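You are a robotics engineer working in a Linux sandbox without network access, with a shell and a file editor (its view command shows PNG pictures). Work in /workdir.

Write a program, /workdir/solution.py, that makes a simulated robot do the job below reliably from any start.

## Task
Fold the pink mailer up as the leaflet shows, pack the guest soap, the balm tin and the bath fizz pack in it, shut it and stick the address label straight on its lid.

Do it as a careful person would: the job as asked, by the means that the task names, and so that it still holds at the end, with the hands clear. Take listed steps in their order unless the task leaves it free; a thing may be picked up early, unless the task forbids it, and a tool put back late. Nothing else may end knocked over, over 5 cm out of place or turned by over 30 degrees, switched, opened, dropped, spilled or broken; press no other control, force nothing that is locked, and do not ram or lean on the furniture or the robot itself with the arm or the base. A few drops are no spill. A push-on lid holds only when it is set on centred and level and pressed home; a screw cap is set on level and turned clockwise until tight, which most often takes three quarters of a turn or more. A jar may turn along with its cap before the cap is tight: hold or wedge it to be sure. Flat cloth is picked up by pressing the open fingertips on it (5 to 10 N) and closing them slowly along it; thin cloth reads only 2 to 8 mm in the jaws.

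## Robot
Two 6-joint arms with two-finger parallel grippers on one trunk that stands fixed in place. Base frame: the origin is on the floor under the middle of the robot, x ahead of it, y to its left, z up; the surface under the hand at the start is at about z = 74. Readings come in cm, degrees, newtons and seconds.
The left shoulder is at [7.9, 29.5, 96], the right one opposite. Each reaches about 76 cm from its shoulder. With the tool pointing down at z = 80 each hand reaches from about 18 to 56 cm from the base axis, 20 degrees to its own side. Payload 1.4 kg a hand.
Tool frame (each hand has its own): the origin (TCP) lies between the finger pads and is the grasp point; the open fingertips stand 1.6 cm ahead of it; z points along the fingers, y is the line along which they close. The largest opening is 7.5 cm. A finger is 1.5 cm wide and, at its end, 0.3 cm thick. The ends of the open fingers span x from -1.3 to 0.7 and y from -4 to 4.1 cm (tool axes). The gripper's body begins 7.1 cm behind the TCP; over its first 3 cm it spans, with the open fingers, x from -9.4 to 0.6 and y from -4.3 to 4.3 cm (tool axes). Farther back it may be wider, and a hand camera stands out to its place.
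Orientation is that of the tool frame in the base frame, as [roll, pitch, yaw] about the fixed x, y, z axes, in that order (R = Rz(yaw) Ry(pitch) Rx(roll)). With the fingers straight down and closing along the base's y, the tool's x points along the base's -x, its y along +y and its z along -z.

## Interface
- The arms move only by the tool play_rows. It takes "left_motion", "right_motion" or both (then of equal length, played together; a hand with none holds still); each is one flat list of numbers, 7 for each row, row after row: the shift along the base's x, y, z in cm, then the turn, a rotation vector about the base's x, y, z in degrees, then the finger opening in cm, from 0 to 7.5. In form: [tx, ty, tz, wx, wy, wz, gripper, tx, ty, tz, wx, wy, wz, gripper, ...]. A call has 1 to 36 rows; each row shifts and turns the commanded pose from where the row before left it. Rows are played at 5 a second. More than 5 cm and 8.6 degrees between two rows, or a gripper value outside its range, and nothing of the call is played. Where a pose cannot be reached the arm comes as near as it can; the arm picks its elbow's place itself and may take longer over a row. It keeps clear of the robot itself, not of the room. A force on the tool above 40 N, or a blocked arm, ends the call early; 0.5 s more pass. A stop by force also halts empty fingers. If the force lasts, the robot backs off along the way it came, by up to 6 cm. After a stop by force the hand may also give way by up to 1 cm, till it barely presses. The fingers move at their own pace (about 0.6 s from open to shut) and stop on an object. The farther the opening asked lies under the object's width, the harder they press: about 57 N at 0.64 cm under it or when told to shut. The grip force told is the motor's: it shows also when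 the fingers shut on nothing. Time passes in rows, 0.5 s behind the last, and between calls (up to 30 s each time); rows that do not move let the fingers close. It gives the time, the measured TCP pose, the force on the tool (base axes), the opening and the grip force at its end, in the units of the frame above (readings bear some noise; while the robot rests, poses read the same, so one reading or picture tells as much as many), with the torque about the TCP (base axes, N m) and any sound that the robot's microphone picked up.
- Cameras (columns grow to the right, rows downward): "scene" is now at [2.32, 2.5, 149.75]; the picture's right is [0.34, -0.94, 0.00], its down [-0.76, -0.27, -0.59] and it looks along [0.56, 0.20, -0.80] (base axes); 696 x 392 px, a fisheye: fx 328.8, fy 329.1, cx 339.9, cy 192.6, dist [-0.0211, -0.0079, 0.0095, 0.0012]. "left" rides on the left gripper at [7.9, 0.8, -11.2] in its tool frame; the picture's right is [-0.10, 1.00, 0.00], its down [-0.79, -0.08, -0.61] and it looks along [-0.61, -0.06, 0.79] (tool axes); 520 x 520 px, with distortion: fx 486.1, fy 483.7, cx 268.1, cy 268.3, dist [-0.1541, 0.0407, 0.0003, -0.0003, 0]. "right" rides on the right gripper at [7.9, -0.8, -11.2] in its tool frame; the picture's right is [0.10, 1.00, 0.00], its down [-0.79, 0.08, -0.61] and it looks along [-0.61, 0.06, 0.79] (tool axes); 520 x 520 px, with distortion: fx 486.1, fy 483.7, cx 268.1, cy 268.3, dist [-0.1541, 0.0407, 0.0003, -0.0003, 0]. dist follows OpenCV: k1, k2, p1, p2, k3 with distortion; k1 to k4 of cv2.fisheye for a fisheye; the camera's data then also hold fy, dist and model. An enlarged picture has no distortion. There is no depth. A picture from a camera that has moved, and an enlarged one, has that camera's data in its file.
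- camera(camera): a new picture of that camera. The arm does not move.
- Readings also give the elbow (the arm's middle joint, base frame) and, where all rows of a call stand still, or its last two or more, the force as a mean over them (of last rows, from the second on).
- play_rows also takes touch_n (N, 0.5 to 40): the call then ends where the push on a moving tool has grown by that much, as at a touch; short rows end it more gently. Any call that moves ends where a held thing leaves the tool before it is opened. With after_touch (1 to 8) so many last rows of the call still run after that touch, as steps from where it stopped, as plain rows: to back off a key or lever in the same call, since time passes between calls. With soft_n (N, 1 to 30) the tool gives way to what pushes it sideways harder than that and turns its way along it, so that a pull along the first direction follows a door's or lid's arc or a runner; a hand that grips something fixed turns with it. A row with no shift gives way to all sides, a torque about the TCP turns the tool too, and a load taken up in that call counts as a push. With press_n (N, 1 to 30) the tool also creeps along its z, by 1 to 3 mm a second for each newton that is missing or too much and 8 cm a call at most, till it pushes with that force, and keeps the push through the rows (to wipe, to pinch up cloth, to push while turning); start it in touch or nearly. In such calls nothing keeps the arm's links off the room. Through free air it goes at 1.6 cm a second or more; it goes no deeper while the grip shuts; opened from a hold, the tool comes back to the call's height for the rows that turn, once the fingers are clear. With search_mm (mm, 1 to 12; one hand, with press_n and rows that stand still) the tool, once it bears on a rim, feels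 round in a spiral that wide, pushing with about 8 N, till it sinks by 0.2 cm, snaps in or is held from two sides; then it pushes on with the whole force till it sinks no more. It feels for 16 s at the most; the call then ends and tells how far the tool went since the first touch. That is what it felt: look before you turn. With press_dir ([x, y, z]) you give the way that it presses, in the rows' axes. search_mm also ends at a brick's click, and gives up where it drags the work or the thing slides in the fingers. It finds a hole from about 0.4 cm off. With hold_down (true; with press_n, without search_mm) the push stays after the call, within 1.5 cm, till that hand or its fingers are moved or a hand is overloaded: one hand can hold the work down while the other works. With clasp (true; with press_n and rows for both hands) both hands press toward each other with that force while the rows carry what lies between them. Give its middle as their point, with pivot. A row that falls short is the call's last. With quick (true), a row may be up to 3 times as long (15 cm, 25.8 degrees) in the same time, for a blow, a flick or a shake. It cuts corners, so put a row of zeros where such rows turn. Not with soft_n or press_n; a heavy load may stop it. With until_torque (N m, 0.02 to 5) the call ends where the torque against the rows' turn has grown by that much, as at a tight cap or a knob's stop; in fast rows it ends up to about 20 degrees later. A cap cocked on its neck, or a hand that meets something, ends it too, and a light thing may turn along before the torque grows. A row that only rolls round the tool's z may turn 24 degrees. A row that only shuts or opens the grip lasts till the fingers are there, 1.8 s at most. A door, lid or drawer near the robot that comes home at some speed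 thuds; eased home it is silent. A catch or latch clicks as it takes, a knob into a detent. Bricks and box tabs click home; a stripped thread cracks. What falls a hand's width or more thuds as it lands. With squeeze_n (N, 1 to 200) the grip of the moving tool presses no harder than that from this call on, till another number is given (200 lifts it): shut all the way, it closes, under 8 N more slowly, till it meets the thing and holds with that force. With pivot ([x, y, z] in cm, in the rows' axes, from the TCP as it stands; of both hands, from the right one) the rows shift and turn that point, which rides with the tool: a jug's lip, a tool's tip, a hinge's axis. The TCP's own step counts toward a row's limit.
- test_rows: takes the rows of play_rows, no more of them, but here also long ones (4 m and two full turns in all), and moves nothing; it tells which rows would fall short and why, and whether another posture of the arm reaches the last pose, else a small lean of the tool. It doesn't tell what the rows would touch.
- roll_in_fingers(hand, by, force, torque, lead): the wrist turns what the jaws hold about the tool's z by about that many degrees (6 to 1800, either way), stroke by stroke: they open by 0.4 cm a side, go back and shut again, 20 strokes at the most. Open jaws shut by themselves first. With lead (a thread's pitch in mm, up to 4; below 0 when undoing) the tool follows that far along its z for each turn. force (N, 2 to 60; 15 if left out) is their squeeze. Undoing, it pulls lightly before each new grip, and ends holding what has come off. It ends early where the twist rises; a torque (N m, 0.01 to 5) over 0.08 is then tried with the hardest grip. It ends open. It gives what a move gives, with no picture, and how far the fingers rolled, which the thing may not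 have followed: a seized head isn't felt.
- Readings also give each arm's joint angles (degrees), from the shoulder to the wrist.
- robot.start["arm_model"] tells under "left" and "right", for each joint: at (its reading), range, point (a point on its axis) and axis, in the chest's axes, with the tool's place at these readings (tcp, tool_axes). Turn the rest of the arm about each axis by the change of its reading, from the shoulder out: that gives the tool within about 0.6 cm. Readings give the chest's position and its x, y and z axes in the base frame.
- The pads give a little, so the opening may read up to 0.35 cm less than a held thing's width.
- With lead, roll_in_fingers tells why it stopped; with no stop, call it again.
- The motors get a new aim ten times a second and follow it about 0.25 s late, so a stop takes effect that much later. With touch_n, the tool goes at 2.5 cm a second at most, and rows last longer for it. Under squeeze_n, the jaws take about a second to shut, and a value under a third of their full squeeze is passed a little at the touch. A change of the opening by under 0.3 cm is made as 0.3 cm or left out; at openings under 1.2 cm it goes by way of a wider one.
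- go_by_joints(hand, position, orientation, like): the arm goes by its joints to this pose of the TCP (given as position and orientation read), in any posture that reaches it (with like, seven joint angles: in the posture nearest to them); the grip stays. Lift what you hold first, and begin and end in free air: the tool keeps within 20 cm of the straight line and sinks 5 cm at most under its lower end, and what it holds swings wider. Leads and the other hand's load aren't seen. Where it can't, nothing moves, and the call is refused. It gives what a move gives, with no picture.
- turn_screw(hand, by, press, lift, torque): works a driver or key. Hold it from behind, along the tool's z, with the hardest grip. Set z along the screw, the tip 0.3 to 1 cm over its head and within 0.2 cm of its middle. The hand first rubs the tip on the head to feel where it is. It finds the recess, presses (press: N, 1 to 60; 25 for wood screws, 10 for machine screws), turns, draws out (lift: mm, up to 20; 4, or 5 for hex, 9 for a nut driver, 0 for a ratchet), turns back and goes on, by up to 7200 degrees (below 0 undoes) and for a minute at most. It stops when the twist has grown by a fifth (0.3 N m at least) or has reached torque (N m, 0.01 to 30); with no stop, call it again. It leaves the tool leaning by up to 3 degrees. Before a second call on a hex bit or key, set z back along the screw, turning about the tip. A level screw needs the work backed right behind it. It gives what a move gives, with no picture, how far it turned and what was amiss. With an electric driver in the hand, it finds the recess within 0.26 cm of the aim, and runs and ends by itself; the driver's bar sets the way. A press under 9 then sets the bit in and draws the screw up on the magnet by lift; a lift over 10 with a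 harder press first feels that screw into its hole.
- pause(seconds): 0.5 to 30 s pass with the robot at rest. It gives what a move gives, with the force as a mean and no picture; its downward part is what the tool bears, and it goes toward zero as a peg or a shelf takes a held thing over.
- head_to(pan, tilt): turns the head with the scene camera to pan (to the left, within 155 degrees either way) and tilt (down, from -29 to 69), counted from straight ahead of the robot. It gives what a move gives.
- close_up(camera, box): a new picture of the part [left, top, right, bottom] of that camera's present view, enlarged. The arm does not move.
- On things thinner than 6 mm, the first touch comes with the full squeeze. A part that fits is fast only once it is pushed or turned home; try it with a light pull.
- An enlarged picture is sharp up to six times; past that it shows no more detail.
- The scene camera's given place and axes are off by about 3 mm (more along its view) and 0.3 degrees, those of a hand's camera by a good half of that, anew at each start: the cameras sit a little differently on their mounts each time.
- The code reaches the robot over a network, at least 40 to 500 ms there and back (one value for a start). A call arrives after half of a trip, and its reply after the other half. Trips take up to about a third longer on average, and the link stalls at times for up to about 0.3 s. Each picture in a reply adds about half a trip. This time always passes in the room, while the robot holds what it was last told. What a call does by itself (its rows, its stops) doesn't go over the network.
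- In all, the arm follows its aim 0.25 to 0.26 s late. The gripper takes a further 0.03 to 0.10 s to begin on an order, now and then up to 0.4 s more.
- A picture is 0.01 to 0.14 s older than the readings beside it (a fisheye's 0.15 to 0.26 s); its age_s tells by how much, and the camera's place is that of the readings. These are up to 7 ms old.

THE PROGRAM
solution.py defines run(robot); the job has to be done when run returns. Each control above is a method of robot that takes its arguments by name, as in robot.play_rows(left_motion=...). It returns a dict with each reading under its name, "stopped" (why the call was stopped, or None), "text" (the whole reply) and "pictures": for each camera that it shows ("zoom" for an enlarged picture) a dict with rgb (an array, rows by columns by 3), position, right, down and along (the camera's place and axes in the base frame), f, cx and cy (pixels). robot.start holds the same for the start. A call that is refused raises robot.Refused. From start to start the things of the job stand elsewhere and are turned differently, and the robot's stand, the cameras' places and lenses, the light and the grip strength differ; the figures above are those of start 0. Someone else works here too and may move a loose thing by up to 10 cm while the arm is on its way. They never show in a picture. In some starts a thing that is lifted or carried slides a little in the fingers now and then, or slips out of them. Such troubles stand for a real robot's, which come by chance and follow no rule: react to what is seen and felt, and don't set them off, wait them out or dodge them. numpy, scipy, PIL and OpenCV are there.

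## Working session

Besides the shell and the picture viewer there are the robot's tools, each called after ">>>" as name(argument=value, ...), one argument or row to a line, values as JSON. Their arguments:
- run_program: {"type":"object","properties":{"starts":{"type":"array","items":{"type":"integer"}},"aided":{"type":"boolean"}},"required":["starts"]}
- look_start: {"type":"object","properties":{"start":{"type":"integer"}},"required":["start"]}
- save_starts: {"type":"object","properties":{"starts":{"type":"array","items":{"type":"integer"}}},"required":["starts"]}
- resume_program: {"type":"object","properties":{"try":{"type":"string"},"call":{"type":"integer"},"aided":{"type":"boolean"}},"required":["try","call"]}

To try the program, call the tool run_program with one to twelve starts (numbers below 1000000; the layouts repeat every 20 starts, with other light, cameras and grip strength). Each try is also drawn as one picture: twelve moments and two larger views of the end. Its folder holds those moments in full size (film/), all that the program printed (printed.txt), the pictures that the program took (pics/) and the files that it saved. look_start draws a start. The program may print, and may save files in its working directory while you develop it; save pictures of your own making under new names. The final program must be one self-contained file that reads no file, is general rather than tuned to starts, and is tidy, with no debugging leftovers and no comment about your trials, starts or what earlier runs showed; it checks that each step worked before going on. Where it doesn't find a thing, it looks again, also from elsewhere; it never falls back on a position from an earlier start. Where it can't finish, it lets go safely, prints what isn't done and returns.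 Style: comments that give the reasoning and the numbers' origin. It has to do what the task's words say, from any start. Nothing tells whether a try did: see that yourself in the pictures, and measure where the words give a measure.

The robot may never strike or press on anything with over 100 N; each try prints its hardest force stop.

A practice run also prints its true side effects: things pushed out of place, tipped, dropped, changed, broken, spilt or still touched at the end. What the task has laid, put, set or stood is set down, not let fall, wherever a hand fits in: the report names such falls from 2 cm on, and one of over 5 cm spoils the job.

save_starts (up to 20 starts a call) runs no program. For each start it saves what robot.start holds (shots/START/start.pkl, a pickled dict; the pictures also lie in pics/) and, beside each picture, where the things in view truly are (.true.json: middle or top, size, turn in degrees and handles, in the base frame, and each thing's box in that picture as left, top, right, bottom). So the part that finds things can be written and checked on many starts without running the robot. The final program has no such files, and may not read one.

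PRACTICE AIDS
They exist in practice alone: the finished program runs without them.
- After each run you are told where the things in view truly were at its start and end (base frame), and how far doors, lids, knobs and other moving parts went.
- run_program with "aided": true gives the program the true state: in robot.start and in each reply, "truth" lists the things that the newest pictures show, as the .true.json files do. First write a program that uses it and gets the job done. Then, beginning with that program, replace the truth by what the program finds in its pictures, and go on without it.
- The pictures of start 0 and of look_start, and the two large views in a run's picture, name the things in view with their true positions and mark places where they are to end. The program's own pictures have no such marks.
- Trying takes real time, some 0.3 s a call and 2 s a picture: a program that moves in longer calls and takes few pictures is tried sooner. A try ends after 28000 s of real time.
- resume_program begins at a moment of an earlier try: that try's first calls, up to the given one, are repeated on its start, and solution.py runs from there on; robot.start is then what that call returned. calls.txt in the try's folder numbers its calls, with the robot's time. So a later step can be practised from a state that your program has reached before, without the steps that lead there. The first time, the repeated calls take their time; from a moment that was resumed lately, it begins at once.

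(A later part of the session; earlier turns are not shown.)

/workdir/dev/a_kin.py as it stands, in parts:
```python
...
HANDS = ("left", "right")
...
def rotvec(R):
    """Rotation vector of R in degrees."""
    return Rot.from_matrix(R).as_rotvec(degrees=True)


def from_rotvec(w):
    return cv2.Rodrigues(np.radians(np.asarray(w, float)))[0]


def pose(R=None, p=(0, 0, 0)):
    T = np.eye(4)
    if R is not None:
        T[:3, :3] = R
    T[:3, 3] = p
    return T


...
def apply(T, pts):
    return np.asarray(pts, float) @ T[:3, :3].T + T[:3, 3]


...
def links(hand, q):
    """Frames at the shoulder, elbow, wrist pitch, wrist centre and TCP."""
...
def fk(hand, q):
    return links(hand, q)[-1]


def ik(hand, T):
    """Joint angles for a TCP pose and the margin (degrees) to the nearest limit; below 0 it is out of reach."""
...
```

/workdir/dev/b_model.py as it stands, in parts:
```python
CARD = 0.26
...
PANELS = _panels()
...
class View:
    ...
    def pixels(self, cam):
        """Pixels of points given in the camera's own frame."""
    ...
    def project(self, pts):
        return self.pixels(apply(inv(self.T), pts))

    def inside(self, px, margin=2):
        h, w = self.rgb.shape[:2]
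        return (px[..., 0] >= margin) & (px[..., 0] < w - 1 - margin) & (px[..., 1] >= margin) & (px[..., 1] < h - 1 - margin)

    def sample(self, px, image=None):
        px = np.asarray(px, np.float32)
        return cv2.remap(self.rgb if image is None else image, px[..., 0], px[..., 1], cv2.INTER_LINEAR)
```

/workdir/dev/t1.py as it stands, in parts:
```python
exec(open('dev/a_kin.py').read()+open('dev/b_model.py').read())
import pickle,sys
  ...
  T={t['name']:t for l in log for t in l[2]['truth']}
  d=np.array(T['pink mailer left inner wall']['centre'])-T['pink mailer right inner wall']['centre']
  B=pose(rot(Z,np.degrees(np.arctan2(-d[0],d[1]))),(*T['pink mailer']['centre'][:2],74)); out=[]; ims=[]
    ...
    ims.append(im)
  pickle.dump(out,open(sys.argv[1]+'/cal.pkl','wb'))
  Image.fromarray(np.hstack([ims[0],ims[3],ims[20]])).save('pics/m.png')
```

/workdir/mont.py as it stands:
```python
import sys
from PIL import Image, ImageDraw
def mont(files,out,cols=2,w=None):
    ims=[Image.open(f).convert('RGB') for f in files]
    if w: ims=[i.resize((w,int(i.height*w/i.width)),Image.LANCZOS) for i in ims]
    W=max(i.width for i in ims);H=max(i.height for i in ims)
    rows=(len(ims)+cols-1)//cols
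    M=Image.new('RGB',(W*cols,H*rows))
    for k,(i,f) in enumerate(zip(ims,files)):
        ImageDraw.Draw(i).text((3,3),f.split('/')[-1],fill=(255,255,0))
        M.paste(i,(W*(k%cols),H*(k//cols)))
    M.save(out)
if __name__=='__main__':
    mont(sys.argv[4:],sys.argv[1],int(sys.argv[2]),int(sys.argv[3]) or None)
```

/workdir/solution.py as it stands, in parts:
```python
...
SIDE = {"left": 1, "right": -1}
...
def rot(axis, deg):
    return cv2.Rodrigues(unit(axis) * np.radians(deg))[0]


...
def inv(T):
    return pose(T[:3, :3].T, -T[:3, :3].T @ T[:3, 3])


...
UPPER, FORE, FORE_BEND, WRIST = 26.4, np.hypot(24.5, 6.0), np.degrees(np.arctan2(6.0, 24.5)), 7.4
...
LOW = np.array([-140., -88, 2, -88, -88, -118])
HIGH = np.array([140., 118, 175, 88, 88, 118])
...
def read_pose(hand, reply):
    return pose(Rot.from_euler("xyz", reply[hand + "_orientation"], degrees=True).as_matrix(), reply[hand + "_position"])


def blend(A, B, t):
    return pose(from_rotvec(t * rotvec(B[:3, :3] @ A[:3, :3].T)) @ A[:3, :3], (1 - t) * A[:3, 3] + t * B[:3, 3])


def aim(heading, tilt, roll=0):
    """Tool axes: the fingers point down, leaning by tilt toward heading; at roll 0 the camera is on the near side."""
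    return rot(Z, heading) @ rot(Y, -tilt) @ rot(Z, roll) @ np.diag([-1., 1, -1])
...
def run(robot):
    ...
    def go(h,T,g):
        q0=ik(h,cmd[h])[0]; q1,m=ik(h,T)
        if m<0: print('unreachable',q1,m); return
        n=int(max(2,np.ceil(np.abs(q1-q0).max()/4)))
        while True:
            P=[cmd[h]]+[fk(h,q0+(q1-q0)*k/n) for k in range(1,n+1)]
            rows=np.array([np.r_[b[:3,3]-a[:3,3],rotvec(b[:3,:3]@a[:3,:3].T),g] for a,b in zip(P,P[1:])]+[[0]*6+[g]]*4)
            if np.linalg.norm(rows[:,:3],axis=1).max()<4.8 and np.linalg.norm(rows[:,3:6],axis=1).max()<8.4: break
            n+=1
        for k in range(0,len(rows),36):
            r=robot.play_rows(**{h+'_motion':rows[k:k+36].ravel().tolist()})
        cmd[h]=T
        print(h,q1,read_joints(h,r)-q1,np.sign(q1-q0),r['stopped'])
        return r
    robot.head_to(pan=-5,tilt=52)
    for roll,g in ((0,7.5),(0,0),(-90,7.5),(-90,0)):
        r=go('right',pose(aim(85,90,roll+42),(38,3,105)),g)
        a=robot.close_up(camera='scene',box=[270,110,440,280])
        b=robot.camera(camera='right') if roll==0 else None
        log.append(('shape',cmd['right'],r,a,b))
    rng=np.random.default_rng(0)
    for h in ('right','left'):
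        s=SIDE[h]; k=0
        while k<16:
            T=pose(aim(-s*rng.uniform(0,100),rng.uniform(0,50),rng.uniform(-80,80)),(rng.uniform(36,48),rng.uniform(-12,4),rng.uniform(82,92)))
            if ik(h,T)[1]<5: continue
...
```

View /workdir/pics/m.png

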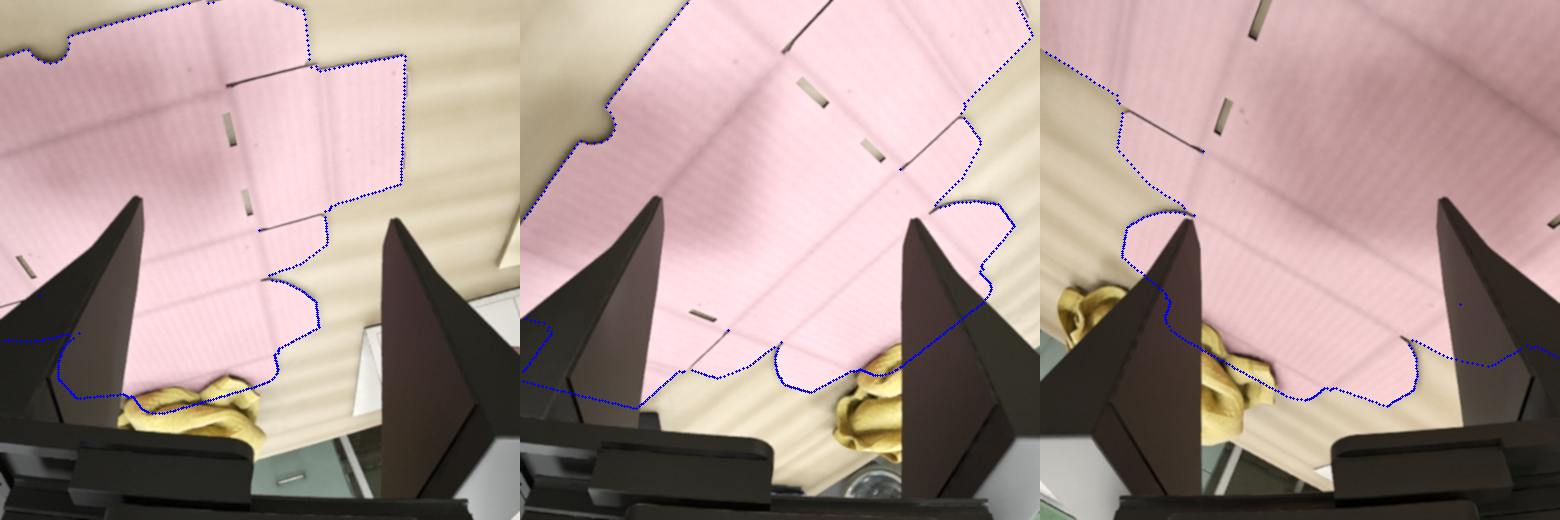

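```bash
cd /workdir; cat > dev/t2.py <<'EOF'
exec(open('dev/a_kin.py').read())
import pickle,sys
np.set_printoptions(precision=2,suppress=True,linewidth=200)
out=pickle.load(open(sys.argv[1]+'/cal.pkl','rb'))
def grav(h,q):
    L=links(h,q); pts=[(L[0][:3,3]+L[1][:3,3])/2,(L[1][:3,3]+L[2][:3,3])/2,L[2][:3,3]*.2+L[3][:3,3]*.8,apply(L[3],(0,0,6))]; m=[1.47,.98,.47,1.0]
    g=np.zeros(6)
    for j in range(3):
        g[j+1]=sum(np.cross(p-L[j][:3,3],-Z*mm*.0981)@L[j][:3,1] for p,mm in list(zip(pts,m))[j:])
    g[4]=np.cross(pts[3]-L[3][:3,3],-Z*m[3]*.0981)@L[2][:3,2]
    return g
for h in HANDS:
    D=[o for o in out if o[0]==h and o[5]<.8 and o[4][:3].max()<.25]
    Q=np.array([ik(h,o[2])[0] for o in D]); QC=np.array([ik(h,o[1])[0] for o in D]); G=np.array([grav(h,q) for q in Q])
    E=Q-QC; S=np.sign(-E+[0,.4,0,0,0,0])
    print(h,'play',[(round(E[S[:,j]>0,j].mean(),2),round(E[S[:,j]<0,j].mean(),2)) for j in range(6)].__repr__().replace('np.float64',''))
    for use in ((1,0,0,0),(1,1,0,0),(1,1,1,0),(1,1,0,1),(1,1,1,1)):
        def res(x,raw=False):
            r=[]
            for o,q,g,s in zip(D,Q,G,S):
                T=fk(h,q+x[:6]+use[2]*x[12:18]*g+use[3]*x[18:24]*s)@pose(from_rotvec(use[1]*x[9:12]),use[1]*x[6:9])
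                r.append(np.r_[T[:3,3]-o[3][:3,3],rotvec(T[:3,:3]@o[3][:3,:3].T)])
            r=np.array(r)
            return r if raw else np.r_[(r/[.05,.05,.05,.2,.2,.2]).ravel(),x[:6]/3,x[6:12]/.2,x[12:]/.5]
        x=least_squares(res,np.zeros(24)).x
        print(use,res(x,1).std(0),'|',x[:6],x[6:12],x[12:18],x[18:])
EOF
python3 dev/t2.py runs/004_start2
```

```text
left play [((-0.42), (0.46)), ((-1.28), (2.01)), ((-1.2), (0.85)), ((-0.91), (1.25)), ((-1.12), (1.17)), ((-0.67), (0.83))]
(1, 0, 0, 0) [0.23 0.17 0.14 0.23 0.41 0.33] | [ 0.    1.07 -0.85  1.43  0.42  4.51] [0. 0. 0. 0. 0. 0.] [0. 0. 0. 0. 0. 0.] [0. 0. 0. 0. 0. 0.]
(1, 1, 0, 0) [0.16 0.14 0.13 0.21 0.42 0.32] | [ 0.03  0.91 -0.98  1.57  0.41  4.57] [ 0.22 -0.1   0.14  0.07  0.06  0.03] [0. 0. 0. 0. 0. 0.] [0. 0. 0. 0. 0. 0.]
(1, 1, 1, 0) [0.12 0.13 0.12 0.18 0.39 0.32] | [ 0.04  0.45 -0.53  1.37  0.48  4.57] [ 0.26 -0.12  0.36  0.14 -0.01  0.03] [ 0.    0.02 -0.12  1.06 -0.05  0.  ] [0. 0. 0. 0. 0. 0.]
(1, 1, 0, 1) [0.1  0.09 0.1  0.19 0.35 0.34] | [ 0.02  1.27 -1.23  1.53  0.39  4.51] [ 0.21 -0.06 -0.07  0.03 -0.05  0.02] [-0.  0. -0. -0. -0.  0.] [-0.24 -0.16 -0.1  -0.12 -0.23 -0.05]
(1, 1, 1, 1) [0.09 0.09 0.09 0.17 0.34 0.33] | [ 0.03 -0.04  0.4   1.36  0.41  4.53] [ 0.23 -0.08  0.1   0.06 -0.1   0.03] [-0.    0.1  -0.33  0.77  0.18  0.  ] [-0.22 -0.23 -0.1  -0.05 -0.23 -0.02]
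right play [((-0.35), (0.21)), ((-1.38), (1.76)), ((-1.1), (1.04)), ((-1.07), (1.75)), ((-0.76), (0.92)), ((-0.61), (0.69))]
(1, 0, 0, 0) [0.1  0.17 0.13 0.26 0.41 0.28] | [ 0.75 -0.66  1.26 -1.29 -1.54  3.15] [0. 0. 0. 0. 0. 0.] [0. 0. 0. 0. 0. 0.] [0. 0. 0. 0. 0. 0.]
(1, 1, 0, 0) [0.07 0.11 0.13 0.21 0.34 0.29] | [ 0.63 -0.87  1.2  -1.18 -1.44  2.95] [0.16 0.13 0.17 0.13 0.14 0.  ] [0. 0. 0. 0. 0. 0.] [0. 0. 0. 0. 0. 0.]
(1, 1, 1, 0) [0.07 0.1  0.09 0.22 0.28 0.25] | [ 0.59 -2.24  2.73 -1.12 -1.32  2.92] [0.17 0.12 0.44 0.18 0.09 0.  ] [-0.    0.1  -0.3   0.68  1.34  0.  ] [0. 0. 0. 0. 0. 0.]
(1, 1, 0, 1) [0.07 0.08 0.11 0.24 0.31 0.23] | [ 0.55 -0.8   1.16 -1.19 -1.4   2.96] [0.15 0.14 0.12 0.11 0.11 0.  ] [-0.  0.  0.  0. -0. -0.] [-0.17  0.03  0.04  0.03 -0.28 -0.14]
(1, 1, 1, 1) [0.06 0.08 0.09 0.24 0.27 0.18] | [ 0.54 -1.92  2.41 -1.15 -1.32  2.94] [0.16 0.13 0.33 0.16 0.07 0.  ] [ 0.    0.09 -0.25  0.54  1.05  0.  ] [-0.14 -0.01 -0.    0.   -0.22 -0.13]
```

```bash
cd /workdir
cat > dev/c_see.py <<'EOF'


def pinkness(rgb):
    return (rgb[..., 0] + rgb[..., 2] - 2 * rgb[..., 1]) / (rgb.sum(-1) + 30)


def flat_mask(scale, size, turn=0.0):
    """The flat blank seen from above: rows run along x, columns along y, the base's middle in the centre."""
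    mask = np.zeros((size, size), np.uint8)
    for panel in PANELS.values():
        pts = np.array(panel[3]) @ rot(Z, turn)[:2, :2].T
        cv2.fillPoly(mask, [np.round(16 * (pts[:, ::-1] * scale + size // 2)).astype(np.int32)], 1, shift=4)
    return mask


def flat_outline():
    scale, size = 40, 2400
    mask = flat_mask(scale, size)
    c = max(cv2.findContours(mask, cv2.RETR_EXTERNAL, cv2.CHAIN_APPROX_NONE)[0], key=len)[:, 0, ::-1].astype(float)
    t = np.roll(c, -5, 0) - np.roll(c, 5, 0)
    n = (np.c_[t[:, 1], -t[:, 0]] / (np.linalg.norm(t, axis=1)[:, None] + 1e-9))[::12]
    c = c[::12]
    free = mask[tuple((c + 0.6 * scale * n).astype(int).T)] == 0
    return np.c_[(c[free] - size // 2) / scale, np.full(free.sum(), CARD)], np.c_[n[free], np.zeros(free.sum())]


OUTLINE, OUTWARD = flat_outline()


def nudge(x):
    return pose(from_rotvec(x[3:6]), x[:3])


def level(x, y, z, yaw):
    return pose(rot(Z, yaw), (x, y, z))


def yaw_of(T):
    return np.degrees(np.arctan2(T[1, 0], T[0, 0]))


def search_blank(view, table):
    scale, size = 2, 121
    x, y = np.meshgrid(np.arange(-20, 100, 1 / scale), np.arange(-70, 70, 1 / scale), indexing="ij")
    rgb = cv2.GaussianBlur(view.sample(view.project(np.stack([x, y, np.full_like(x, table)], -1))), (0, 0), 0.8)
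    p = pinkness(rgb)
    lit = rgb.mean(-1) > 90
    wood = np.percentile(p[lit & (x > 20) & (x < 65) & (abs(y) < 45)], 35)
    seen = ((p > wood + 0.05) & lit).astype(np.float32) - ((p < wood + 0.03) & lit)
    best = (-1,)
    for yaw in range(-180, 180, 3):
        mask = flat_mask(scale, size, yaw)
        template = 1.5 * mask.astype(np.float32) - 0.5 * cv2.dilate(mask, np.ones((9, 9))).astype(np.float32)
        _, score, _, (col, row) = cv2.minMaxLoc(cv2.matchTemplate(seen, template, cv2.TM_CCORR))
        at = row + size // 2, col + size // 2
        best = max(best, (score / abs(template).sum(), x[at], y[at], table, yaw))
    return level(*best[1:]) if best[0] > 0.35 else None


class Sighting:
    """The flat blank's outline matched in one picture; blank is its pose in the camera's frame."""

    def __init__(self, view, blank, reaches):
        self.view, self.blank = view, blank
        rgb = view.rgb
        pink = cv2.GaussianBlur(rgb[..., 0] + rgb[..., 2] - 2 * rgb[..., 1], (0, 0), 1.2)
        box = np.ones((9, 9))
        dark = (rgb.mean(-1) < 0.5 * np.percentile(rgb.mean(-1), 80)).astype(np.uint8)
        hidden = cv2.dilate(cv2.morphologyEx(dark, cv2.MORPH_OPEN, box), box).astype(np.float32)
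        x = np.zeros(6)
        for reach in reaches:
            p, along, out = (view.pixels(apply(self.blank, OUTLINE + 0.05 * d)) for d in (0, np.cross(Z, OUTWARD), OUTWARD))
            n = (along - p)[:, ::-1] * (-1, 1)
            n *= (np.sign(((out - p) * n).sum(1)) / (np.linalg.norm(n, axis=1) + 1e-9))[:, None]
            steps = np.linspace(-reach, reach, max(41, 2 * reach + 1))
            line = p[:, None] + steps[:, None] * n[:, None]
            if reach > 5:
                edge = -np.gradient(view.sample(line, pink), steps, axis=1)
            else:
                slope = np.gradient(view.sample(line), steps, axis=1)
                edge = np.linalg.norm(slope, axis=-1) * (slope[..., 2] < 0)
            clear = view.inside(line, 4) & (view.sample(line, hidden) < 0.1)
            edge *= clear
            k = edge.argmax(1)
            visible = clear[:, len(steps) // 2]
            ok = (edge.max(1) > 3) & view.inside(p) & (k > 0) & (k < len(steps) - 1)
            self.points, self.normals, self.found = OUTLINE[ok], n[ok], line[ok, k[ok]]
            fit = least_squares(lambda x: np.r_[self.misfit(blank @ nudge(x)), x / (2, 2, 2, 4, 4, 4)], x, loss="cauchy", f_scale=reach / 6)
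            x, self.blank = fit.x, blank @ nudge(fit.x)
        hits = (abs(self.misfit(self.blank)) < 1.5).sum()
        self.good = hits > 70 and hits > 0.7 * visible.sum()
        self.information = fit.jac.T @ fit.jac

    def misfit(self, blank):
        return ((self.view.pixels(apply(blank, self.points)) - self.found) * self.normals).sum(1)
EOF
cat > dev/d_move.py <<'EOF'


TIP = np.array([0, 0, 1.6])
OPEN = 7.5


class Failed(Exception):
    pass


def tool(p, R, point=TIP):
    """The TCP pose that puts a point of the tool at p."""
    return pose(R, np.asarray(p, float) - R @ point)


def sag(q):
    upper, fore, hand = np.radians([90 - q[1], q[1] + q[2] - 90 - FORE_BEND, q[1] + q[2] + q[3] - 90])
    wrist = 1.5 * np.cos(hand)
    elbow = wrist + 4.8 * np.cos(fore)
    return np.array([0, elbow + 8.2 * np.cos(upper), elbow, wrist, 0, 0])


class Arm:
    def __init__(self, hand, reply):
        self.hand = hand
        self.sent = read_pose(hand, reply)
        self.q = ik(hand, self.sent)[0]
        self.grip = OPEN
        self.offset, self.give, self.mount = np.zeros(6), np.zeros(6), np.eye(4)
        self.way = np.zeros(6)
        self.friction = np.array([0.35, 1.5, 1.0, 1.0, 0.9, 0.65])
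        self.bias = np.array([0, -0.3, 0.1, -0.2, 0, 0])
        self.lash = np.full(6, 0.15)
        self.trim = np.zeros(6)
        self.note(reply)

    def note(self, reply):
        self.read = read_pose(self.hand, reply)
        self.q_read = ik(self.hand, self.read)[0]
        self.width, self.force = reply[self.hand + "_width"], np.array(reply[self.hand + "_wrist_force"])

    def error(self, q):
        return self.offset + self.give * sag(q) - self.lash * self.way

    @property
    def goal(self):
        return fk(self.hand, self.q)

    @property
    def now(self):
        return fk(self.hand, self.q_read + self.error(self.q_read))

    def command(self, q):
        self.way = np.clip(self.way + (q - self.q) / 0.15, -1, 1)
        self.q = q
        aimed = np.clip(q - self.error(q) + self.bias + self.friction * self.way + self.trim, LOW + 0.3, HIGH - 0.3)
        return fk(self.hand, aimed)


class Rig:
    def __init__(self, robot):
        self.robot = robot
        self.arm = {hand: Arm(hand, robot.start) for hand in HANDS}
        self.table = 74.0
        self.scene_mount = np.eye(4)
        self.heard = []

    def call(self, name, **arguments):
        reply = getattr(self.robot, name)(**arguments)
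        if "left_position" in reply:
            for arm in self.arm.values():
                arm.note(reply)
        return reply

    def sampled(self, hand, path, speed, swing):
        """Joint angles and openings, one for each row, along a path of poses and openings."""
        arm = self.arm[hand]
        q, grip, out = arm.q, arm.grip, []
        for goal in path:
            if np.isscalar(goal):
                out += [(q, goal)] * (1 + int(abs(goal - grip) / 2))
                grip = goal
                continue
            start, (end, margin) = fk(hand, q), ik(hand, goal)
            if margin < 0:
                raise Failed(f"the {hand} hand cannot reach {goal[:3, 3].round(1)} {end.round()}")
            a, b = start @ pose(p=TIP), goal @ pose(p=TIP)
            n = int(np.ceil(max(np.linalg.norm(b[:3, 3] - a[:3, 3]) / speed * 5, abs(end - q).max() / min(7, speed * 1.2), 1) - 1e-6))
            for t in np.arange(1, n + 1) / n:
                step = q + t * (end - q)
                T = blend(a, b, t)
                if swing:
                    T[:3, :3] = fk(hand, step)[:3, :3]
                straight, margin = ik(hand, T @ pose(p=-TIP))
                out.append((straight if margin > 0 and abs(straight - step).max() < 45 else step, grip))
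            q = end
        return out

    def move(self, paths, speed=6.0, swing=False, rest=1):
        """Play paths ({hand: poses and openings}) together; speed is that of the fingertips in cm/s."""
        steps = {hand: self.sampled(hand, path, speed, swing) for hand, path in paths.items()}
        rows = {hand: [] for hand in steps}
        for k in range(max(map(len, steps.values())) + rest):
            aims = {}
            for hand, step in steps.items():
                arm = self.arm[hand]
                q, arm.grip = step[min(k, len(step) - 1)]
                aims[hand] = arm.sent, arm.command(q)
            delta = {h: np.r_[b[:3, 3] - a[:3, 3], rotvec(b[:3, :3] @ a[:3, :3].T)] for h, (a, b) in aims.items()}
            parts = 1 + int(max(max(np.linalg.norm(d[:3]) / 4.9, np.linalg.norm(d[3:]) / 8.5) for d in delta.values()))
            for hand, d in delta.items():
                self.arm[hand].sent = aims[hand][1]
                rows[hand] += [[*(d / parts), self.arm[hand].grip]] * parts
        count = len(next(iter(rows.values())))
        for chunk in np.array_split(np.arange(count), -(-count // 36)):
            reply = self.call("play_rows", **{hand + "_motion": [float(v) for k in chunk for v in rows[hand][k]] for hand in rows})
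            if reply["stopped"]:
                raise Failed("a move was stopped: " + str(reply["stopped"]))

    def go(self, hand, *path, **how):
        self.move({hand: path}, **how)

    def zoom(self, middle, radius):
        """An enlarged scene picture of a ball of that radius."""
        spokes = np.array([self.scene.T[:3, k] * s for k in (0, 1) for s in (1, -1)])
        px = self.scene.project(np.asarray(middle) + radius * spokes)
        size = np.array(self.scene.rgb.shape[1::-1])
        box = np.r_[np.clip(px.min(0), 0, size - 20), np.clip(px.max(0), 20, size)]
        view = View(self.call("close_up", camera="scene", box=[int(b) for b in box])["pictures"]["zoom"])
        view.T = view.T @ self.scene_mount
        return view

    def overview(self, pan=0, tilt=58):
        self.call("head_to", pan=pan, tilt=tilt)
        self.call("pause", seconds=0.5)
        self.scene = View(self.call("camera", camera="scene")["pictures"]["scene"])
        self.scene.T = self.scene.T @ self.scene_mount
        return self.scene

    def hand_view(self, hand):
        arm = self.arm[hand]
        view = View(self.call("camera", camera=hand)["pictures"][hand])
        view.on_tool = inv(arm.read) @ view.T
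        view.T = arm.now @ view.on_tool @ arm.mount
        return view

    def park(self, *hands):
        self.move({hand: [pose(aim(SIDE[hand] * 40, 0), (25, SIDE[hand] * 46, 98))] for hand in hands}, speed=20, swing=True)

    def calibrate(self):
        self.park(*HANDS)
        for pan, tilt in ((0, 58), (15, 50), (-15, 50), (0, 66)):
            blank = search_blank(self.overview(pan, tilt), self.table)
            if blank is not None:
                break
        else:
            raise Failed("the mailer was not found")
        view = self.zoom(apply(blank, (6, 0, 0)), 24)
        above = Sighting(view, inv(view.T) @ blank, (25, 12, 6, 4, 3))
        sights = []
        for hand, arm in self.arm.items():
            s, lags = SIDE[hand], []
            middle = apply(blank, (3, 0, 0))
            bearing = np.degrees(np.arctan2(middle[1] - 30 * s, middle[0] - 6))
            for turn, tilt, roll, distance in ((0, 20, 85, 32), (-50, 35, 100, 26), (-30, 12, 20, 31), (0, 5, -10, 26), (40, 30, -110, 31), (-40, 30, -50, 27)):
                R = aim(bearing + s * turn, tilt, s * roll)
                T = tool(middle, R, np.array([7.9, 0, -11.2]) + distance * np.array([-0.61, 0, 0.79]))
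                T[2, 3] = max(T[2, 3], self.table + 11)
                T[0, 3] = max(T[0, 3], 33)
                while ik(hand, T)[1] < 6 and ik(hand, T)[0][2] < 70:
                    T[:3, 3] -= rot(Z, bearing) @ X
                if ik(hand, T)[1] < 3:
                    continue
                self.go(hand, T, speed=20, swing=True, rest=3)
                view = self.hand_view(hand)
                sight = Sighting(view, inv(view.T) @ blank, (60, 40, 25, 15, 8, 5, 4))
                lags.append((arm.way, ik(hand, arm.sent)[0] - arm.q_read))
                print(hand, sight.good, len(sight.points), arm.q.round())  #dev
                if sight.good:
                    sights.append((hand, arm.q_read, arm.way, view.on_tool, sight))
                    blank = self.adjust(blank, above, sights)
            way, lag = np.array(lags).transpose(1, 2, 0)
            for j in range(6):
                A = np.r_[np.c_[np.ones(way.shape[1]), way[j]], np.eye(2)]
                arm.bias[j], arm.friction[j] = np.linalg.lstsq(A, np.r_[lag[j], arm.bias[j], arm.friction[j]], rcond=None)[0]
            self.park(hand)
        self.box = blank

    def adjust(self, blank, above, sights):
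        def weights(sight, floor):
            return np.linalg.cholesky(np.linalg.inv(4 * np.linalg.inv(sight.information) + np.diag(np.square(floor)))).T

        def apart(A, B):
            D = inv(A) @ B
            return np.r_[D[:3, 3], rotvec(D[:3, :3])]

        own = {"left": slice(10, 28), "right": slice(28, 46)}
        per_arm = [1, 1, 1.5, 2, 2, 4] + [0.15, 0.15, 0.2, 0.2, 0.2, 0.2] + [1e-3, 0.04, 0.08, 0.4, 1e-3, 1e-3]
        spread = np.array([3, 3, 0.15, 5] + [0.3, 0.3, 0.5, 0.3, 0.3, 0.3] + 2 * per_arm)
        W = [weights(s[-1], [0.1] * 3 + [0.2] * 3) for s in sights]
        W_above = weights(above, [0.01] * 6)

        def placed(x):
            return level(blank[0, 3] + x[0], blank[1, 3] + x[1], 74 + x[2], yaw_of(blank) + x[3])

        def misfit(x):
            B = placed(x)
            out = [x / spread, W_above @ apart(above.blank, inv(above.view.T @ nudge(x[4:10])) @ B)]
            for (hand, q, way, on_tool, sight), w in zip(sights, W):
                y = x[own[hand]]
                camera = fk(hand, q + y[:6] + y[12:] * sag(q) - self.arm[hand].lash * way) @ on_tool @ nudge(y[6:12])
                out.append(w @ apart(sight.blank, inv(camera) @ B))
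            return np.concatenate(out)

        fit = least_squares(misfit, np.zeros(46), x_scale=spread, loss="soft_l1", f_scale=2, ftol=1e-4)
        x = fit.x
        for hand, arm in self.arm.items():
            y = x[own[hand]]
            arm.offset, arm.mount, arm.give = y[:6], nudge(y[6:12]), y[12:]
        self.table, self.scene_mount = 74 + x[2], nudge(x[4:10])
        self.dev_fit = x, fit.fun[46:].std()  #dev
        return placed(x)
EOF
cat > dev/z_dev.py <<'EOF'


import pickle, os, time, json
np.set_printoptions(precision=2, suppress=True, linewidth=220)
_print = print
def print(*a):
    with open('log.txt', 'a') as f: _print(*a, file=f)
SHORT = {'front wall': 'F', 'back wall': 'B', 'lid': 'Lid', 'left outer wall': 'Lo', 'left wall top': 'Lt', 'left inner wall': 'Li', 'right outer wall': 'Ro', 'right wall top': 'Rt', 'right inner wall': 'Ri',
         'left front ear': 'LFe', 'left back ear': 'LBe', 'right front ear': 'RFe', 'right back ear': 'RBe', 'left lid wing': 'Lw', 'right lid wing': 'Rw'}
KNOWN = ('time', 'left_', 'right_', 'chest', 'head', 'right joints', 'left joints', 'taken')
class Dev(Job):
    ncall = 0; truth = {}; verbose = False; t = 0
    def call(self, name, **kw):
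        r = Job.call(self, name, **kw)
        self.ncall += 1; self.t = r.get('time', self.t)
        if r.get('truth'): self.truth = {t['name']: t for t in r['truth']}
        extra = [l for l in r['text'].split('\n') if not l.startswith(KNOWN) and 'of its own' not in l]
        if extra: print('   !!', self.ncall, extra)
        if name in ('close_up', 'camera'):
            with open('truths.jsonl', 'a') as f: f.write(json.dumps([self.ncall, sorted(os.listdir('pics'))[-1], r.get('truth')]) + '\n')
        if self.verbose and name == 'play_rows': self.show([h for h in HANDS if h + '_motion' in kw])
        return r
    def show(self, hands=(), tag=''):
        s = f'{self.ncall} {tag}'
        for h in hands:
            a = self.arm[h]; Bi = inv(self.box)
            p = apply(Bi @ a.now, TIP)
            s += f' {h[0]}{p.round(1)} e{(p - apply(Bi @ a.goal, TIP)).round(1)}'
        m = self.truth.get('pink mailer')
        if m: s += f" box{apply(inv(self.box), m['centre']).round(1)} {m['yaw'] + 90 - yaw_of(self.box):.0f}/{m['tilt']}"
        s += ' ' + ' '.join(f"{SHORT.get(n[12:], n[12:])}={t['now']:.0f}" for n, t in sorted(self.truth.items()) if abs(t.get('now', 0)) > .7)
        print(' '.join(s.split()))
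    def snap(self, tag='', radius=19):
        self.zoom(apply(self.box, (2, 0, 4)), radius); self.show(tag='snap ' + tag + ' ' + sorted(os.listdir('pics'))[-1][:3])
    def save(self, tag):
        pickle.dump({k: v for k, v in self.__dict__.items() if k not in ('robot', 'arm', 'scene')} | {'_arm': {h: a.__dict__ for h, a in self.arm.items()}, '_scene': self.scene.__dict__}, open(f'ck_{tag}.pkl', 'wb'))
        print(f'== {tag} done: call {self.ncall} t {self.t}')
    def load(self, f):
        d = pickle.load(open(f, 'rb'))
        for h, a in d.pop('_arm').items(): self.arm[h].__dict__.update(a)
        self.scene = View.__new__(View); self.scene.__dict__.update(d.pop('_scene'))
        self.__dict__.update(d)

def run(robot):
    j = Dev(robot)
    if RESUME: j.load('/workdir/runs/' + RESUME)
    try:
        for st in STAGES:
            name, *args = st.split(':')
            globals()[name](j, *args) if name.startswith('x_') else getattr(j, name)(*args)
            j.save(st.replace(':', '_'))
    except Exception:
        import traceback; print(traceback.format_exc()[-700:])
        j.snap('fail')
EOF
cat > dev/e_job.py <<'EOF'


class Job(Rig):
    pass
EOF
cat > build.sh <<'EOF'
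#!/bin/bash
# build.sh "stage stage ..." [run/ck_x.pkl]
cd /workdir
cat dev/[a-z]_*.py dev/exp.py > solution.py
echo "STAGES='$1'.split(); RESUME='$2'" >> solution.py
python3 -c "import solution" && [ -n "$2" ] && python3 -c "import pickle;print('resume at call',pickle.load(open('runs/$2','rb'))['ncall'])"
true
EOF
chmod +x build.sh
cat > dev/exp.py <<'EOF'
def x_cal(j):
    print(j.dev_fit[1]); x=j.dev_fit[0]; print(x[:10]); print(x[10:28]); print(x[28:])
    for a in j.arm.values(): print(a.bias,a.friction)
    print(j.box[:3,3],yaw_of(j.box)); j.snap()
def x_side(j):
    B=j.box; j.verbose=True
    R=aim(-90,25,0)
    j.go('left',0,B@tool((0,3,8),R),speed=20,swing=True)
    j.go('left',B@tool((0,3,1),R))
    for z in (.6,.3,0,-.5,-1.5): j.go('left',B@tool((0,3,z),R))
    R=aim(90,25,-90)
    j.go('right',0,B@tool((0,-21,8),R),speed=20,swing=True)
    for z in (1,.6,.3,.1): j.go('right',B@tool((0,-21,z),R))
    for v in (-20.4,-20,-19.5): j.go('right',B@tool((0,v,.1),R))
    j.snap(); j.hand_view('right')
    for v,z in ((-19.4,.6),(-19.3,1.5),(-18,2),(-16,2.5),(-13,3.5)): j.go('right',B@tool((0,v,z),R),speed=3)
    j.snap(); j.hand_view('right')
    for a in (60,90,120):
        j.go('right',B@tool((0,-8.83-.4-4.3*np.cos(np.radians(a)),4.3*np.sin(np.radians(a))),R),speed=3)
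        j.go('right',B@tool((0,-14,1),R),speed=4)
    j.snap()
    for i in range(3): j.call('pause',seconds=5); j.show()
EOF
./build.sh "calibrate x_cal x_side"
python3 -c "
from solution import *
for roll in (-90,0,90): print_=__builtins__.print; print_(ik('right',tool((33,-19,75),aim(90,25,roll))))
"
```

```text
(array([  5.99,  30.83, 124.49,  21.9 ,  24.85,   6.61]), np.float64(50.512845468232044))
(array([ 15.1 ,  21.21, 134.57,  17.29,  24.08, -73.42]), np.float64(40.42647360430175))
(array([   8.3 ,   18.3 ,  146.92,   10.93,   24.72, -170.86]), np.float64(-52.859380661662044))
```

>>> run_program(
  starts=[17],
  aided=true,
)

```text
start 17: the program ran to its end; ended at 140 s after 66 calls; force stops 0; side effects: gift box is still touched; picture: runs/005_start17/film.png
truly, at the start (base frame, cm): pink mailer middle [35.4, -3.0, 74.1], turned -102.0 degrees; guest soap middle [37.2, 29.3, 75.9], turned -81.0 degrees; pink mailer inside top [35.8, -3.1, 74.3], turned -102.0 degrees; balm tin middle [44.9, 30.6, 75.8], turned -81.0 degrees; bath fizz pack middle [52.6, 31.8, 76.0], turned -81.0 degrees; address label middle [41.2, -44.3, 81.5], turned -120.0 degrees; pink mailer right front ear middle [25.2, -12.1, 74.1], turned to -0.0 degrees (shut 90.0, open 0.0); pink mailer front wall middle [27.4, -1.3, 74.1], turned to 0.0 degrees (shut 90.0, open 0.0); pink mailer right outer wall middle [33.1, -14.3, 74.1], turned to -0.0 degrees (shut 90.0, open 0.0); pink mailer right wall top middle [32.5, -17.2, 74.1], turned to 0.0 degrees (shut 90.0, open 0.0); pink mailer left inner wall middle [39.0, 14.0, 74.1], turned to 0.0 degrees (shut 90.0, open 0.0); pink mailer right inner wall middle [31.9, -20.1, 74.1], turned to 0.0 degrees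 (shut 90.0, open 0.0); gift board middle [44.9, 30.6, 74.4], turned -81.0 degrees; pink mailer left wall top middle [38.4, 11.1, 74.1], turned to 0.0 degrees (shut 90.0, open 0.0); pink mailer left front ear middle [29.7, 9.4, 74.1], turned to -0.0 degrees (shut 90.0, open 0.0); pink mailer left outer wall middle [37.8, 8.2, 74.1], turned to -0.0 degrees (shut 90.0, open 0.0)
truly, at the end (base frame, cm): pink mailer middle [35.5, -3.1, 74.1], turned -102.0 degrees; pink mailer inside top [35.9, -3.2, 74.3], turned -102.0 degrees; address label middle [41.2, -44.3, 81.5], turned -120.0 degrees; pink mailer right wall top middle [32.5, -17.2, 74.1], turned to -0.0 degrees (shut 90.0, open 0.0); pink mailer right inner wall middle [31.9, -20.1, 74.1], turned to 0.0 degrees (shut 90.0, open 0.0); pink mailer right outer wall middle [33.1, -14.3, 74.1], turned to 0.0 degrees (shut 90.0, open 0.0); pink mailer left outer wall middle [37.8, 8.2, 74.1], turned to 0.0 degrees (shut 90.0, open 0.0); pink mailer front wall middle [27.4, -1.4, 74.1], turned to 0.0 degrees (shut 90.0, open 0.0); pink mailer right back ear middle [41.2, -15.5, 74.1], turned to 0.0 degrees (shut 90.0, open 0.0); pink mailer right front ear middle [25.2, -12.1, 74.2], turned to 0.0 degrees (shut 90.0, open 0.0); pink mailer back wall middle [43.6, -4.8, 74.1], turned to 0.0 degrees (shut 90.0, open 0.0); pink mailer left wall top middle [38.5, 11.1, 74.1], turned to -0.0 degrees (shut 90.0, open 0.0); pink mailer left front ear middle [29.7, 9.3, 74.1], turned to 0.0 degrees (shut 90.0, open 0.0); pink mailer left back ear middle [45.7, 6.0, 74.1], turned to 0.0 degrees (shut 90.0, open 0.0); pink mailer left inner wall middle [39.1, 14.0, 74.1], turned to -0.0 degrees (shut 90.0, open 0.0); pink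 mailer lid middle [51.6, -6.5, 74.1], turned to -0.0 degrees (shut 90.0, open 0.0)
truly, parts that move: pink mailer right front ear turns from 90 (shut) to 0 (open) degrees: -0 at the start, -0 to -0 on the way, 0 at the end; pink mailer front wall turns from 90 (shut) to 0 (open) degrees: 0 at the start, 0 to 0 on the way, 0 at the end; pink mailer right outer wall turns from 90 (shut) to 0 (open) degrees: -0 at the start, -0 to -0 on the way, 0 at the end; pink mailer right wall top turns from 90 (shut) to 0 (open) degrees: 0 at the start, 0 to 0 on the way, -0 at the end; pink mailer left inner wall turns from 90 (shut) to 0 (open) degrees: 0 at the start, 0 to 0 on the way, -0 at the end; pink mailer right inner wall turns from 90 (shut) to 0 (open) degrees: 0 at the start, 0 to 0 on the way, 0 at the end; pink mailer left wall top turns from 90 (shut) to 0 (open) degrees: 0 at the start, 0 to 0 on the way, -0 at the end; pink mailer left front ear turns from 90 (shut) to 0 (open) degrees: -0 at the start, -0 to -0 on the way, 0 at the end
```

```bash
cd /workdir; cat > L <<'EOF'
#!/bin/bash
# L [n pics] [cols] [width] : log of the last run and a montage of its last pictures
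cd /workdir; d=$(ls -d runs/* | sort -V | tail -1); echo $d; cut -c1-230 $d/log.txt | tail -${4:-70}
python3 mont.py pics/m.png ${2:-3} ${3:-440} $(ls $d/pics/*.png | sort -V | tail -${1:-6})
EOF
chmod +x L; ./L
```

```text
runs/005_start17
left True 195 [-49.  28.  98.  34.   1. -89.]
left True 153 [-30.  27. 110.  26. -31. -39.]
left True 240 [-37.  22. 107.  41.  -7.  17.]
left True 186 [-44.  34.  90.  51.  -0.  11.]
left True 165 [-51.  15. 121.  22.  21.  68.]
left True 221 [-26.  28. 103.  33. -25. 105.]
right True 184 [ 44.  19. 111.  30.  -1.  89.]
right True 172 [ 21.  21. 119.  25.  32.  35.]
right True 182 [ 29.  16. 116.  39.   8. -20.]
right True 157 [ 38.  24. 105.  46.   0. -12.]
right True 189 [ 47.   5. 134.  20. -22. -67.]
right True 204 [  18.   18.  117.   30.   26. -108.]
== calibrate done: call 31 t 73.8
0.6265575270859675
[ 0.   -0.05  0.    0.01  0.04  0.95 -0.41  0.09  0.1  -0.25]
[ 1.08  0.55  0.08  3.2  -0.62  1.23  0.27 -0.11 -0.1  -0.03  0.15  0.01 -0.   -0.02 -0.01  0.04  0.    0.  ]
[-0.19  0.31  0.15  1.84  0.26 -0.65 -0.   -0.17 -0.22  0.12 -0.07 -0.05  0.   -0.01 -0.01  0.04  0.    0.  ]
[ 0.01 -0.22 -0.14  0.04 -0.03  0.05] [0.24 1.44 0.95 0.91 1.26 0.86]
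[ 0.02 -0.13 -0.16 -0.01  0.05 -0.03] [0.26 1.44 0.91 1.14 1.17 0.97]
[34.71 -3.   74.  ] -11.391077453539385
32 snap 041 box[0.7 0.1 0.1] -1/0
== x_cal done: call 32 t 73.8
33 l[-0.1 3. 8. ] e[-0.1 0. 0. ] box[0.7 0.1 0.1] -1/0
34 l[-0.2 3. 0.9] e[-0.2 -0. -0.1] box[0.7 0.1 0.1] -1/0
35 l[-0.2 2.9 0.8] e[-0.2 -0.1 0.2] box[0.7 0.1 0.1] -1/0
36 l[-0.2 2.9 0.7] e[-0.2 -0.1 0.4] box[0.7 0.1 0.1] -1/0
37 l[-0.2 2.9 0.7] e[-0.2 -0.1 0.7] box[0.7 0.1 0.1] -1/0
38 l[-0.2 2.9 0.7] e[-0.2 -0.1 1.2] box[0.7 0.1 0.1] -1/0
39 l[-0.2 2.8 0.6] e[-0.2 -0.2 2.1] box[0.7 0.1 0.1] -1/0
40 r[ -0.5 -21.1 7.9] e[-0.5 -0.1 -0.1] box[0.8 0.2 0.1] -1/0
41 r[ -0.3 -21. 1.1] e[-0.3 -0. 0.1] box[0.8 0.2 0.1] -1/0
42 r[ -0.2 -21. 0.6] e[-0.2 -0. 0. ] box[0.8 0.2 0.1] -1/0
43 r[ -0.3 -21. 0.4] e[-0.3 -0. 0.1] box[0.8 0.2 0.1] -1/0
44 r[ -0.3 -21. 0.1] e[-0.3 -0. 0. ] box[0.8 0.2 0.1] -1/0
45 r[ -0.2 -20.4 0.1] e[-0.2 -0. -0. ] box[0.8 0.2 0.1] -1/0
46 r[ -0.3 -20.1 0.1] e[-0.3 -0.1 -0. ] box[0.8 0.2 0.1] -1/0
47 r[ -0.4 -20. 0. ] e[-0.4 -0.5 -0.1] box[0.8 0.2 0.1] -1/0
48 snap 061 box[0.8 0.2 0.1] -1/0
50 r[ -0.1 -19.8 0.7] e[-0.1 -0.4 0.1] box[0.8 0.2 0.1] -1/0
51 r[ 0.3 -19.7 1.5] e[ 0.3 -0.4 -0. ] box[0.8 0.2 0.1] -1/0
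52 r[ 0.2 -18.3 2. ] e[ 0.2 -0.3 -0. ] box[0.8 0.2 0.1] -1/0
53 r[ 0. -16.2 2.5] e[ 0. -0.2 0. ] box[0.8 0.2 0.1] -1/0
54 r[ 0. -13.1 3.5] e[ 0. -0.1 -0. ] box[0.8 0.2 0.1] -1/0
55 snap 069 box[0.8 0.2 0.1] -1/0
57 r[ 0.1 -11.5 3.8] e[ 0.1 -0.1 0.1] box[0.8 0.2 0.1] -1/0
58 r[ -0.2 -14.1 1.1] e[-0.2 -0.1 0.1] box[0.8 0.2 0.1] -1/0
59 r[ 0.1 -9.4 4.3] e[ 0.1 -0.1 0. ] box[0.8 0.1 0.1] -1/0
60 r[ -0.2 -14.1 1. ] e[-0.2 -0.1 -0. ] box[0.8 0.1 0.1] -1/0
61 r[ 0.2 -7.2 3.8] e[ 0.2 -0.1 0.1] box[0.8 0.1 0.1] -1/0
62 r[ -0.2 -14.1 0.9] e[-0.2 -0.1 -0.1] box[0.8 0.1 0.1] -1/0
63 snap 080 box[0.8 0.1 0.1] -1/0
64 box[0.8 0.1 0.1] -1/0
65 box[0.8 0.1 0.1] -1/0
66 box[0.8 0.1 0.1] -1/0
== x_side done: call 66 t 139.8
```

View /workdir/pics/m.png

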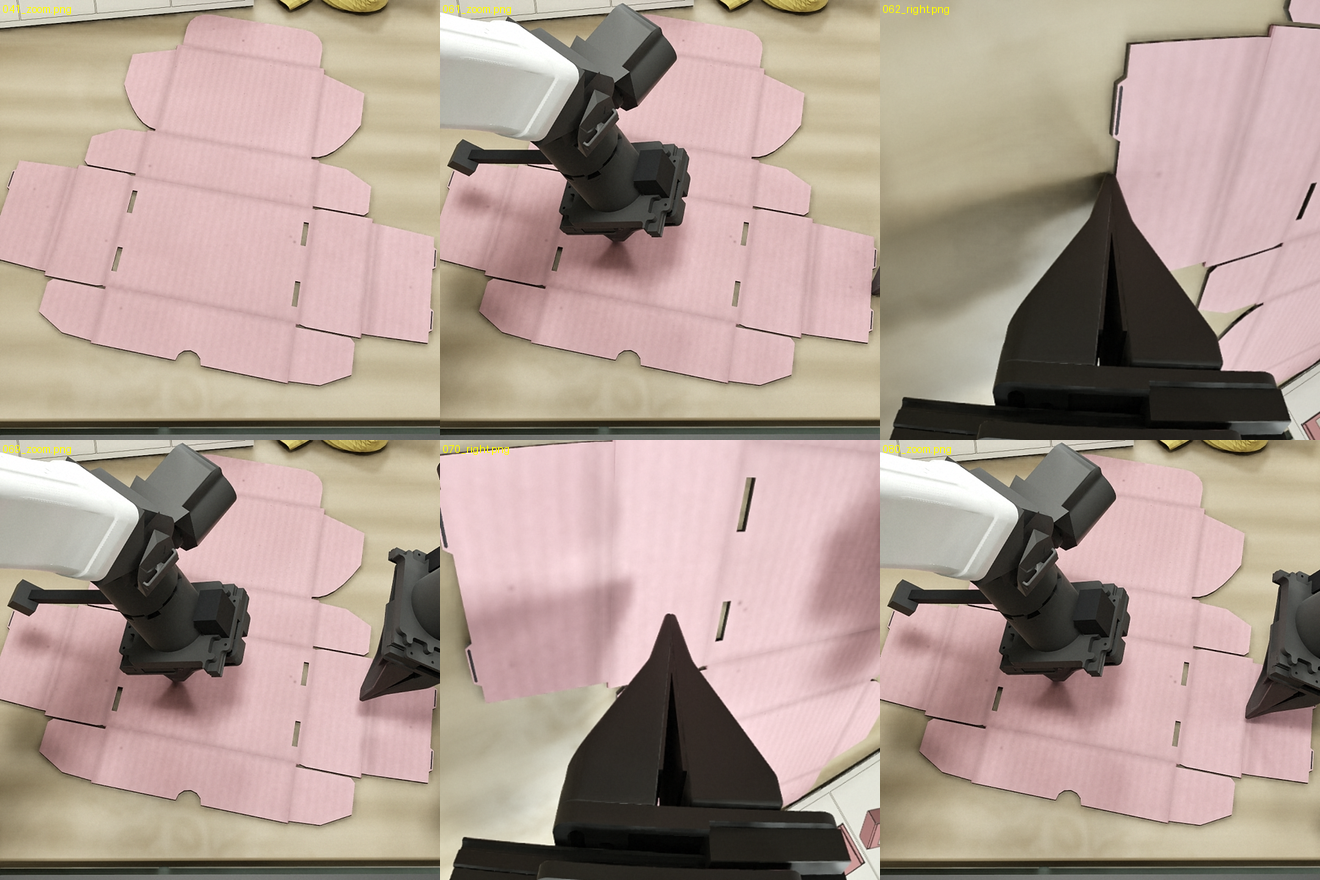

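```bash
cd /workdir; cat > dev/exp.py <<'EOF'
def x_hold(j):
    B=j.box
    R=aim(-90,25,0)
    j.go('left',0,B@tool((0,3,8),R),speed=20,swing=True)
    j.go('left',B@tool((0,3,-2.5),R))
def x_side(j):
    B=j.box
    for tilt,roll,g,pt in ((25,-90,0,(0,0,1.6)),(55,-90,3,(0,-1.65,1.6)),(35,-90,3,(0,-1.65,1.6)),(0,0,0,(-.6,0,1.6)),(0,-90,0,(0,0,1.6))):
        R=aim(90,tilt,roll); pt=np.array(pt); print(tilt,roll,g,R@pt)
        T=lambda v,z:B@tool((0,v,z),R,pt)
        j.verbose=False
        j.go('right',g,T(-21,5),speed=20,swing=True)
        j.go('right',T(-21,1))
        j.verbose=True
        j.go('right',T(-21,-.4),speed=3)
        j.go('right',T(-18.5,-.1),speed=3)
        j.call('close_up',camera='right',box=[140,110,340,310])
        j.go('right',T(-18.3,.6),speed=2)
        j.go('right',T(-18,1.6),speed=2)
        j.call('close_up',camera='right',box=[140,110,340,310])
        j.go('right',T(-22,1.6),T(-22,5),speed=6)
EOF
./build.sh "x_hold x_side" 005_start17/ck_x_cal.pkl
```

```text
resume at call 32
```

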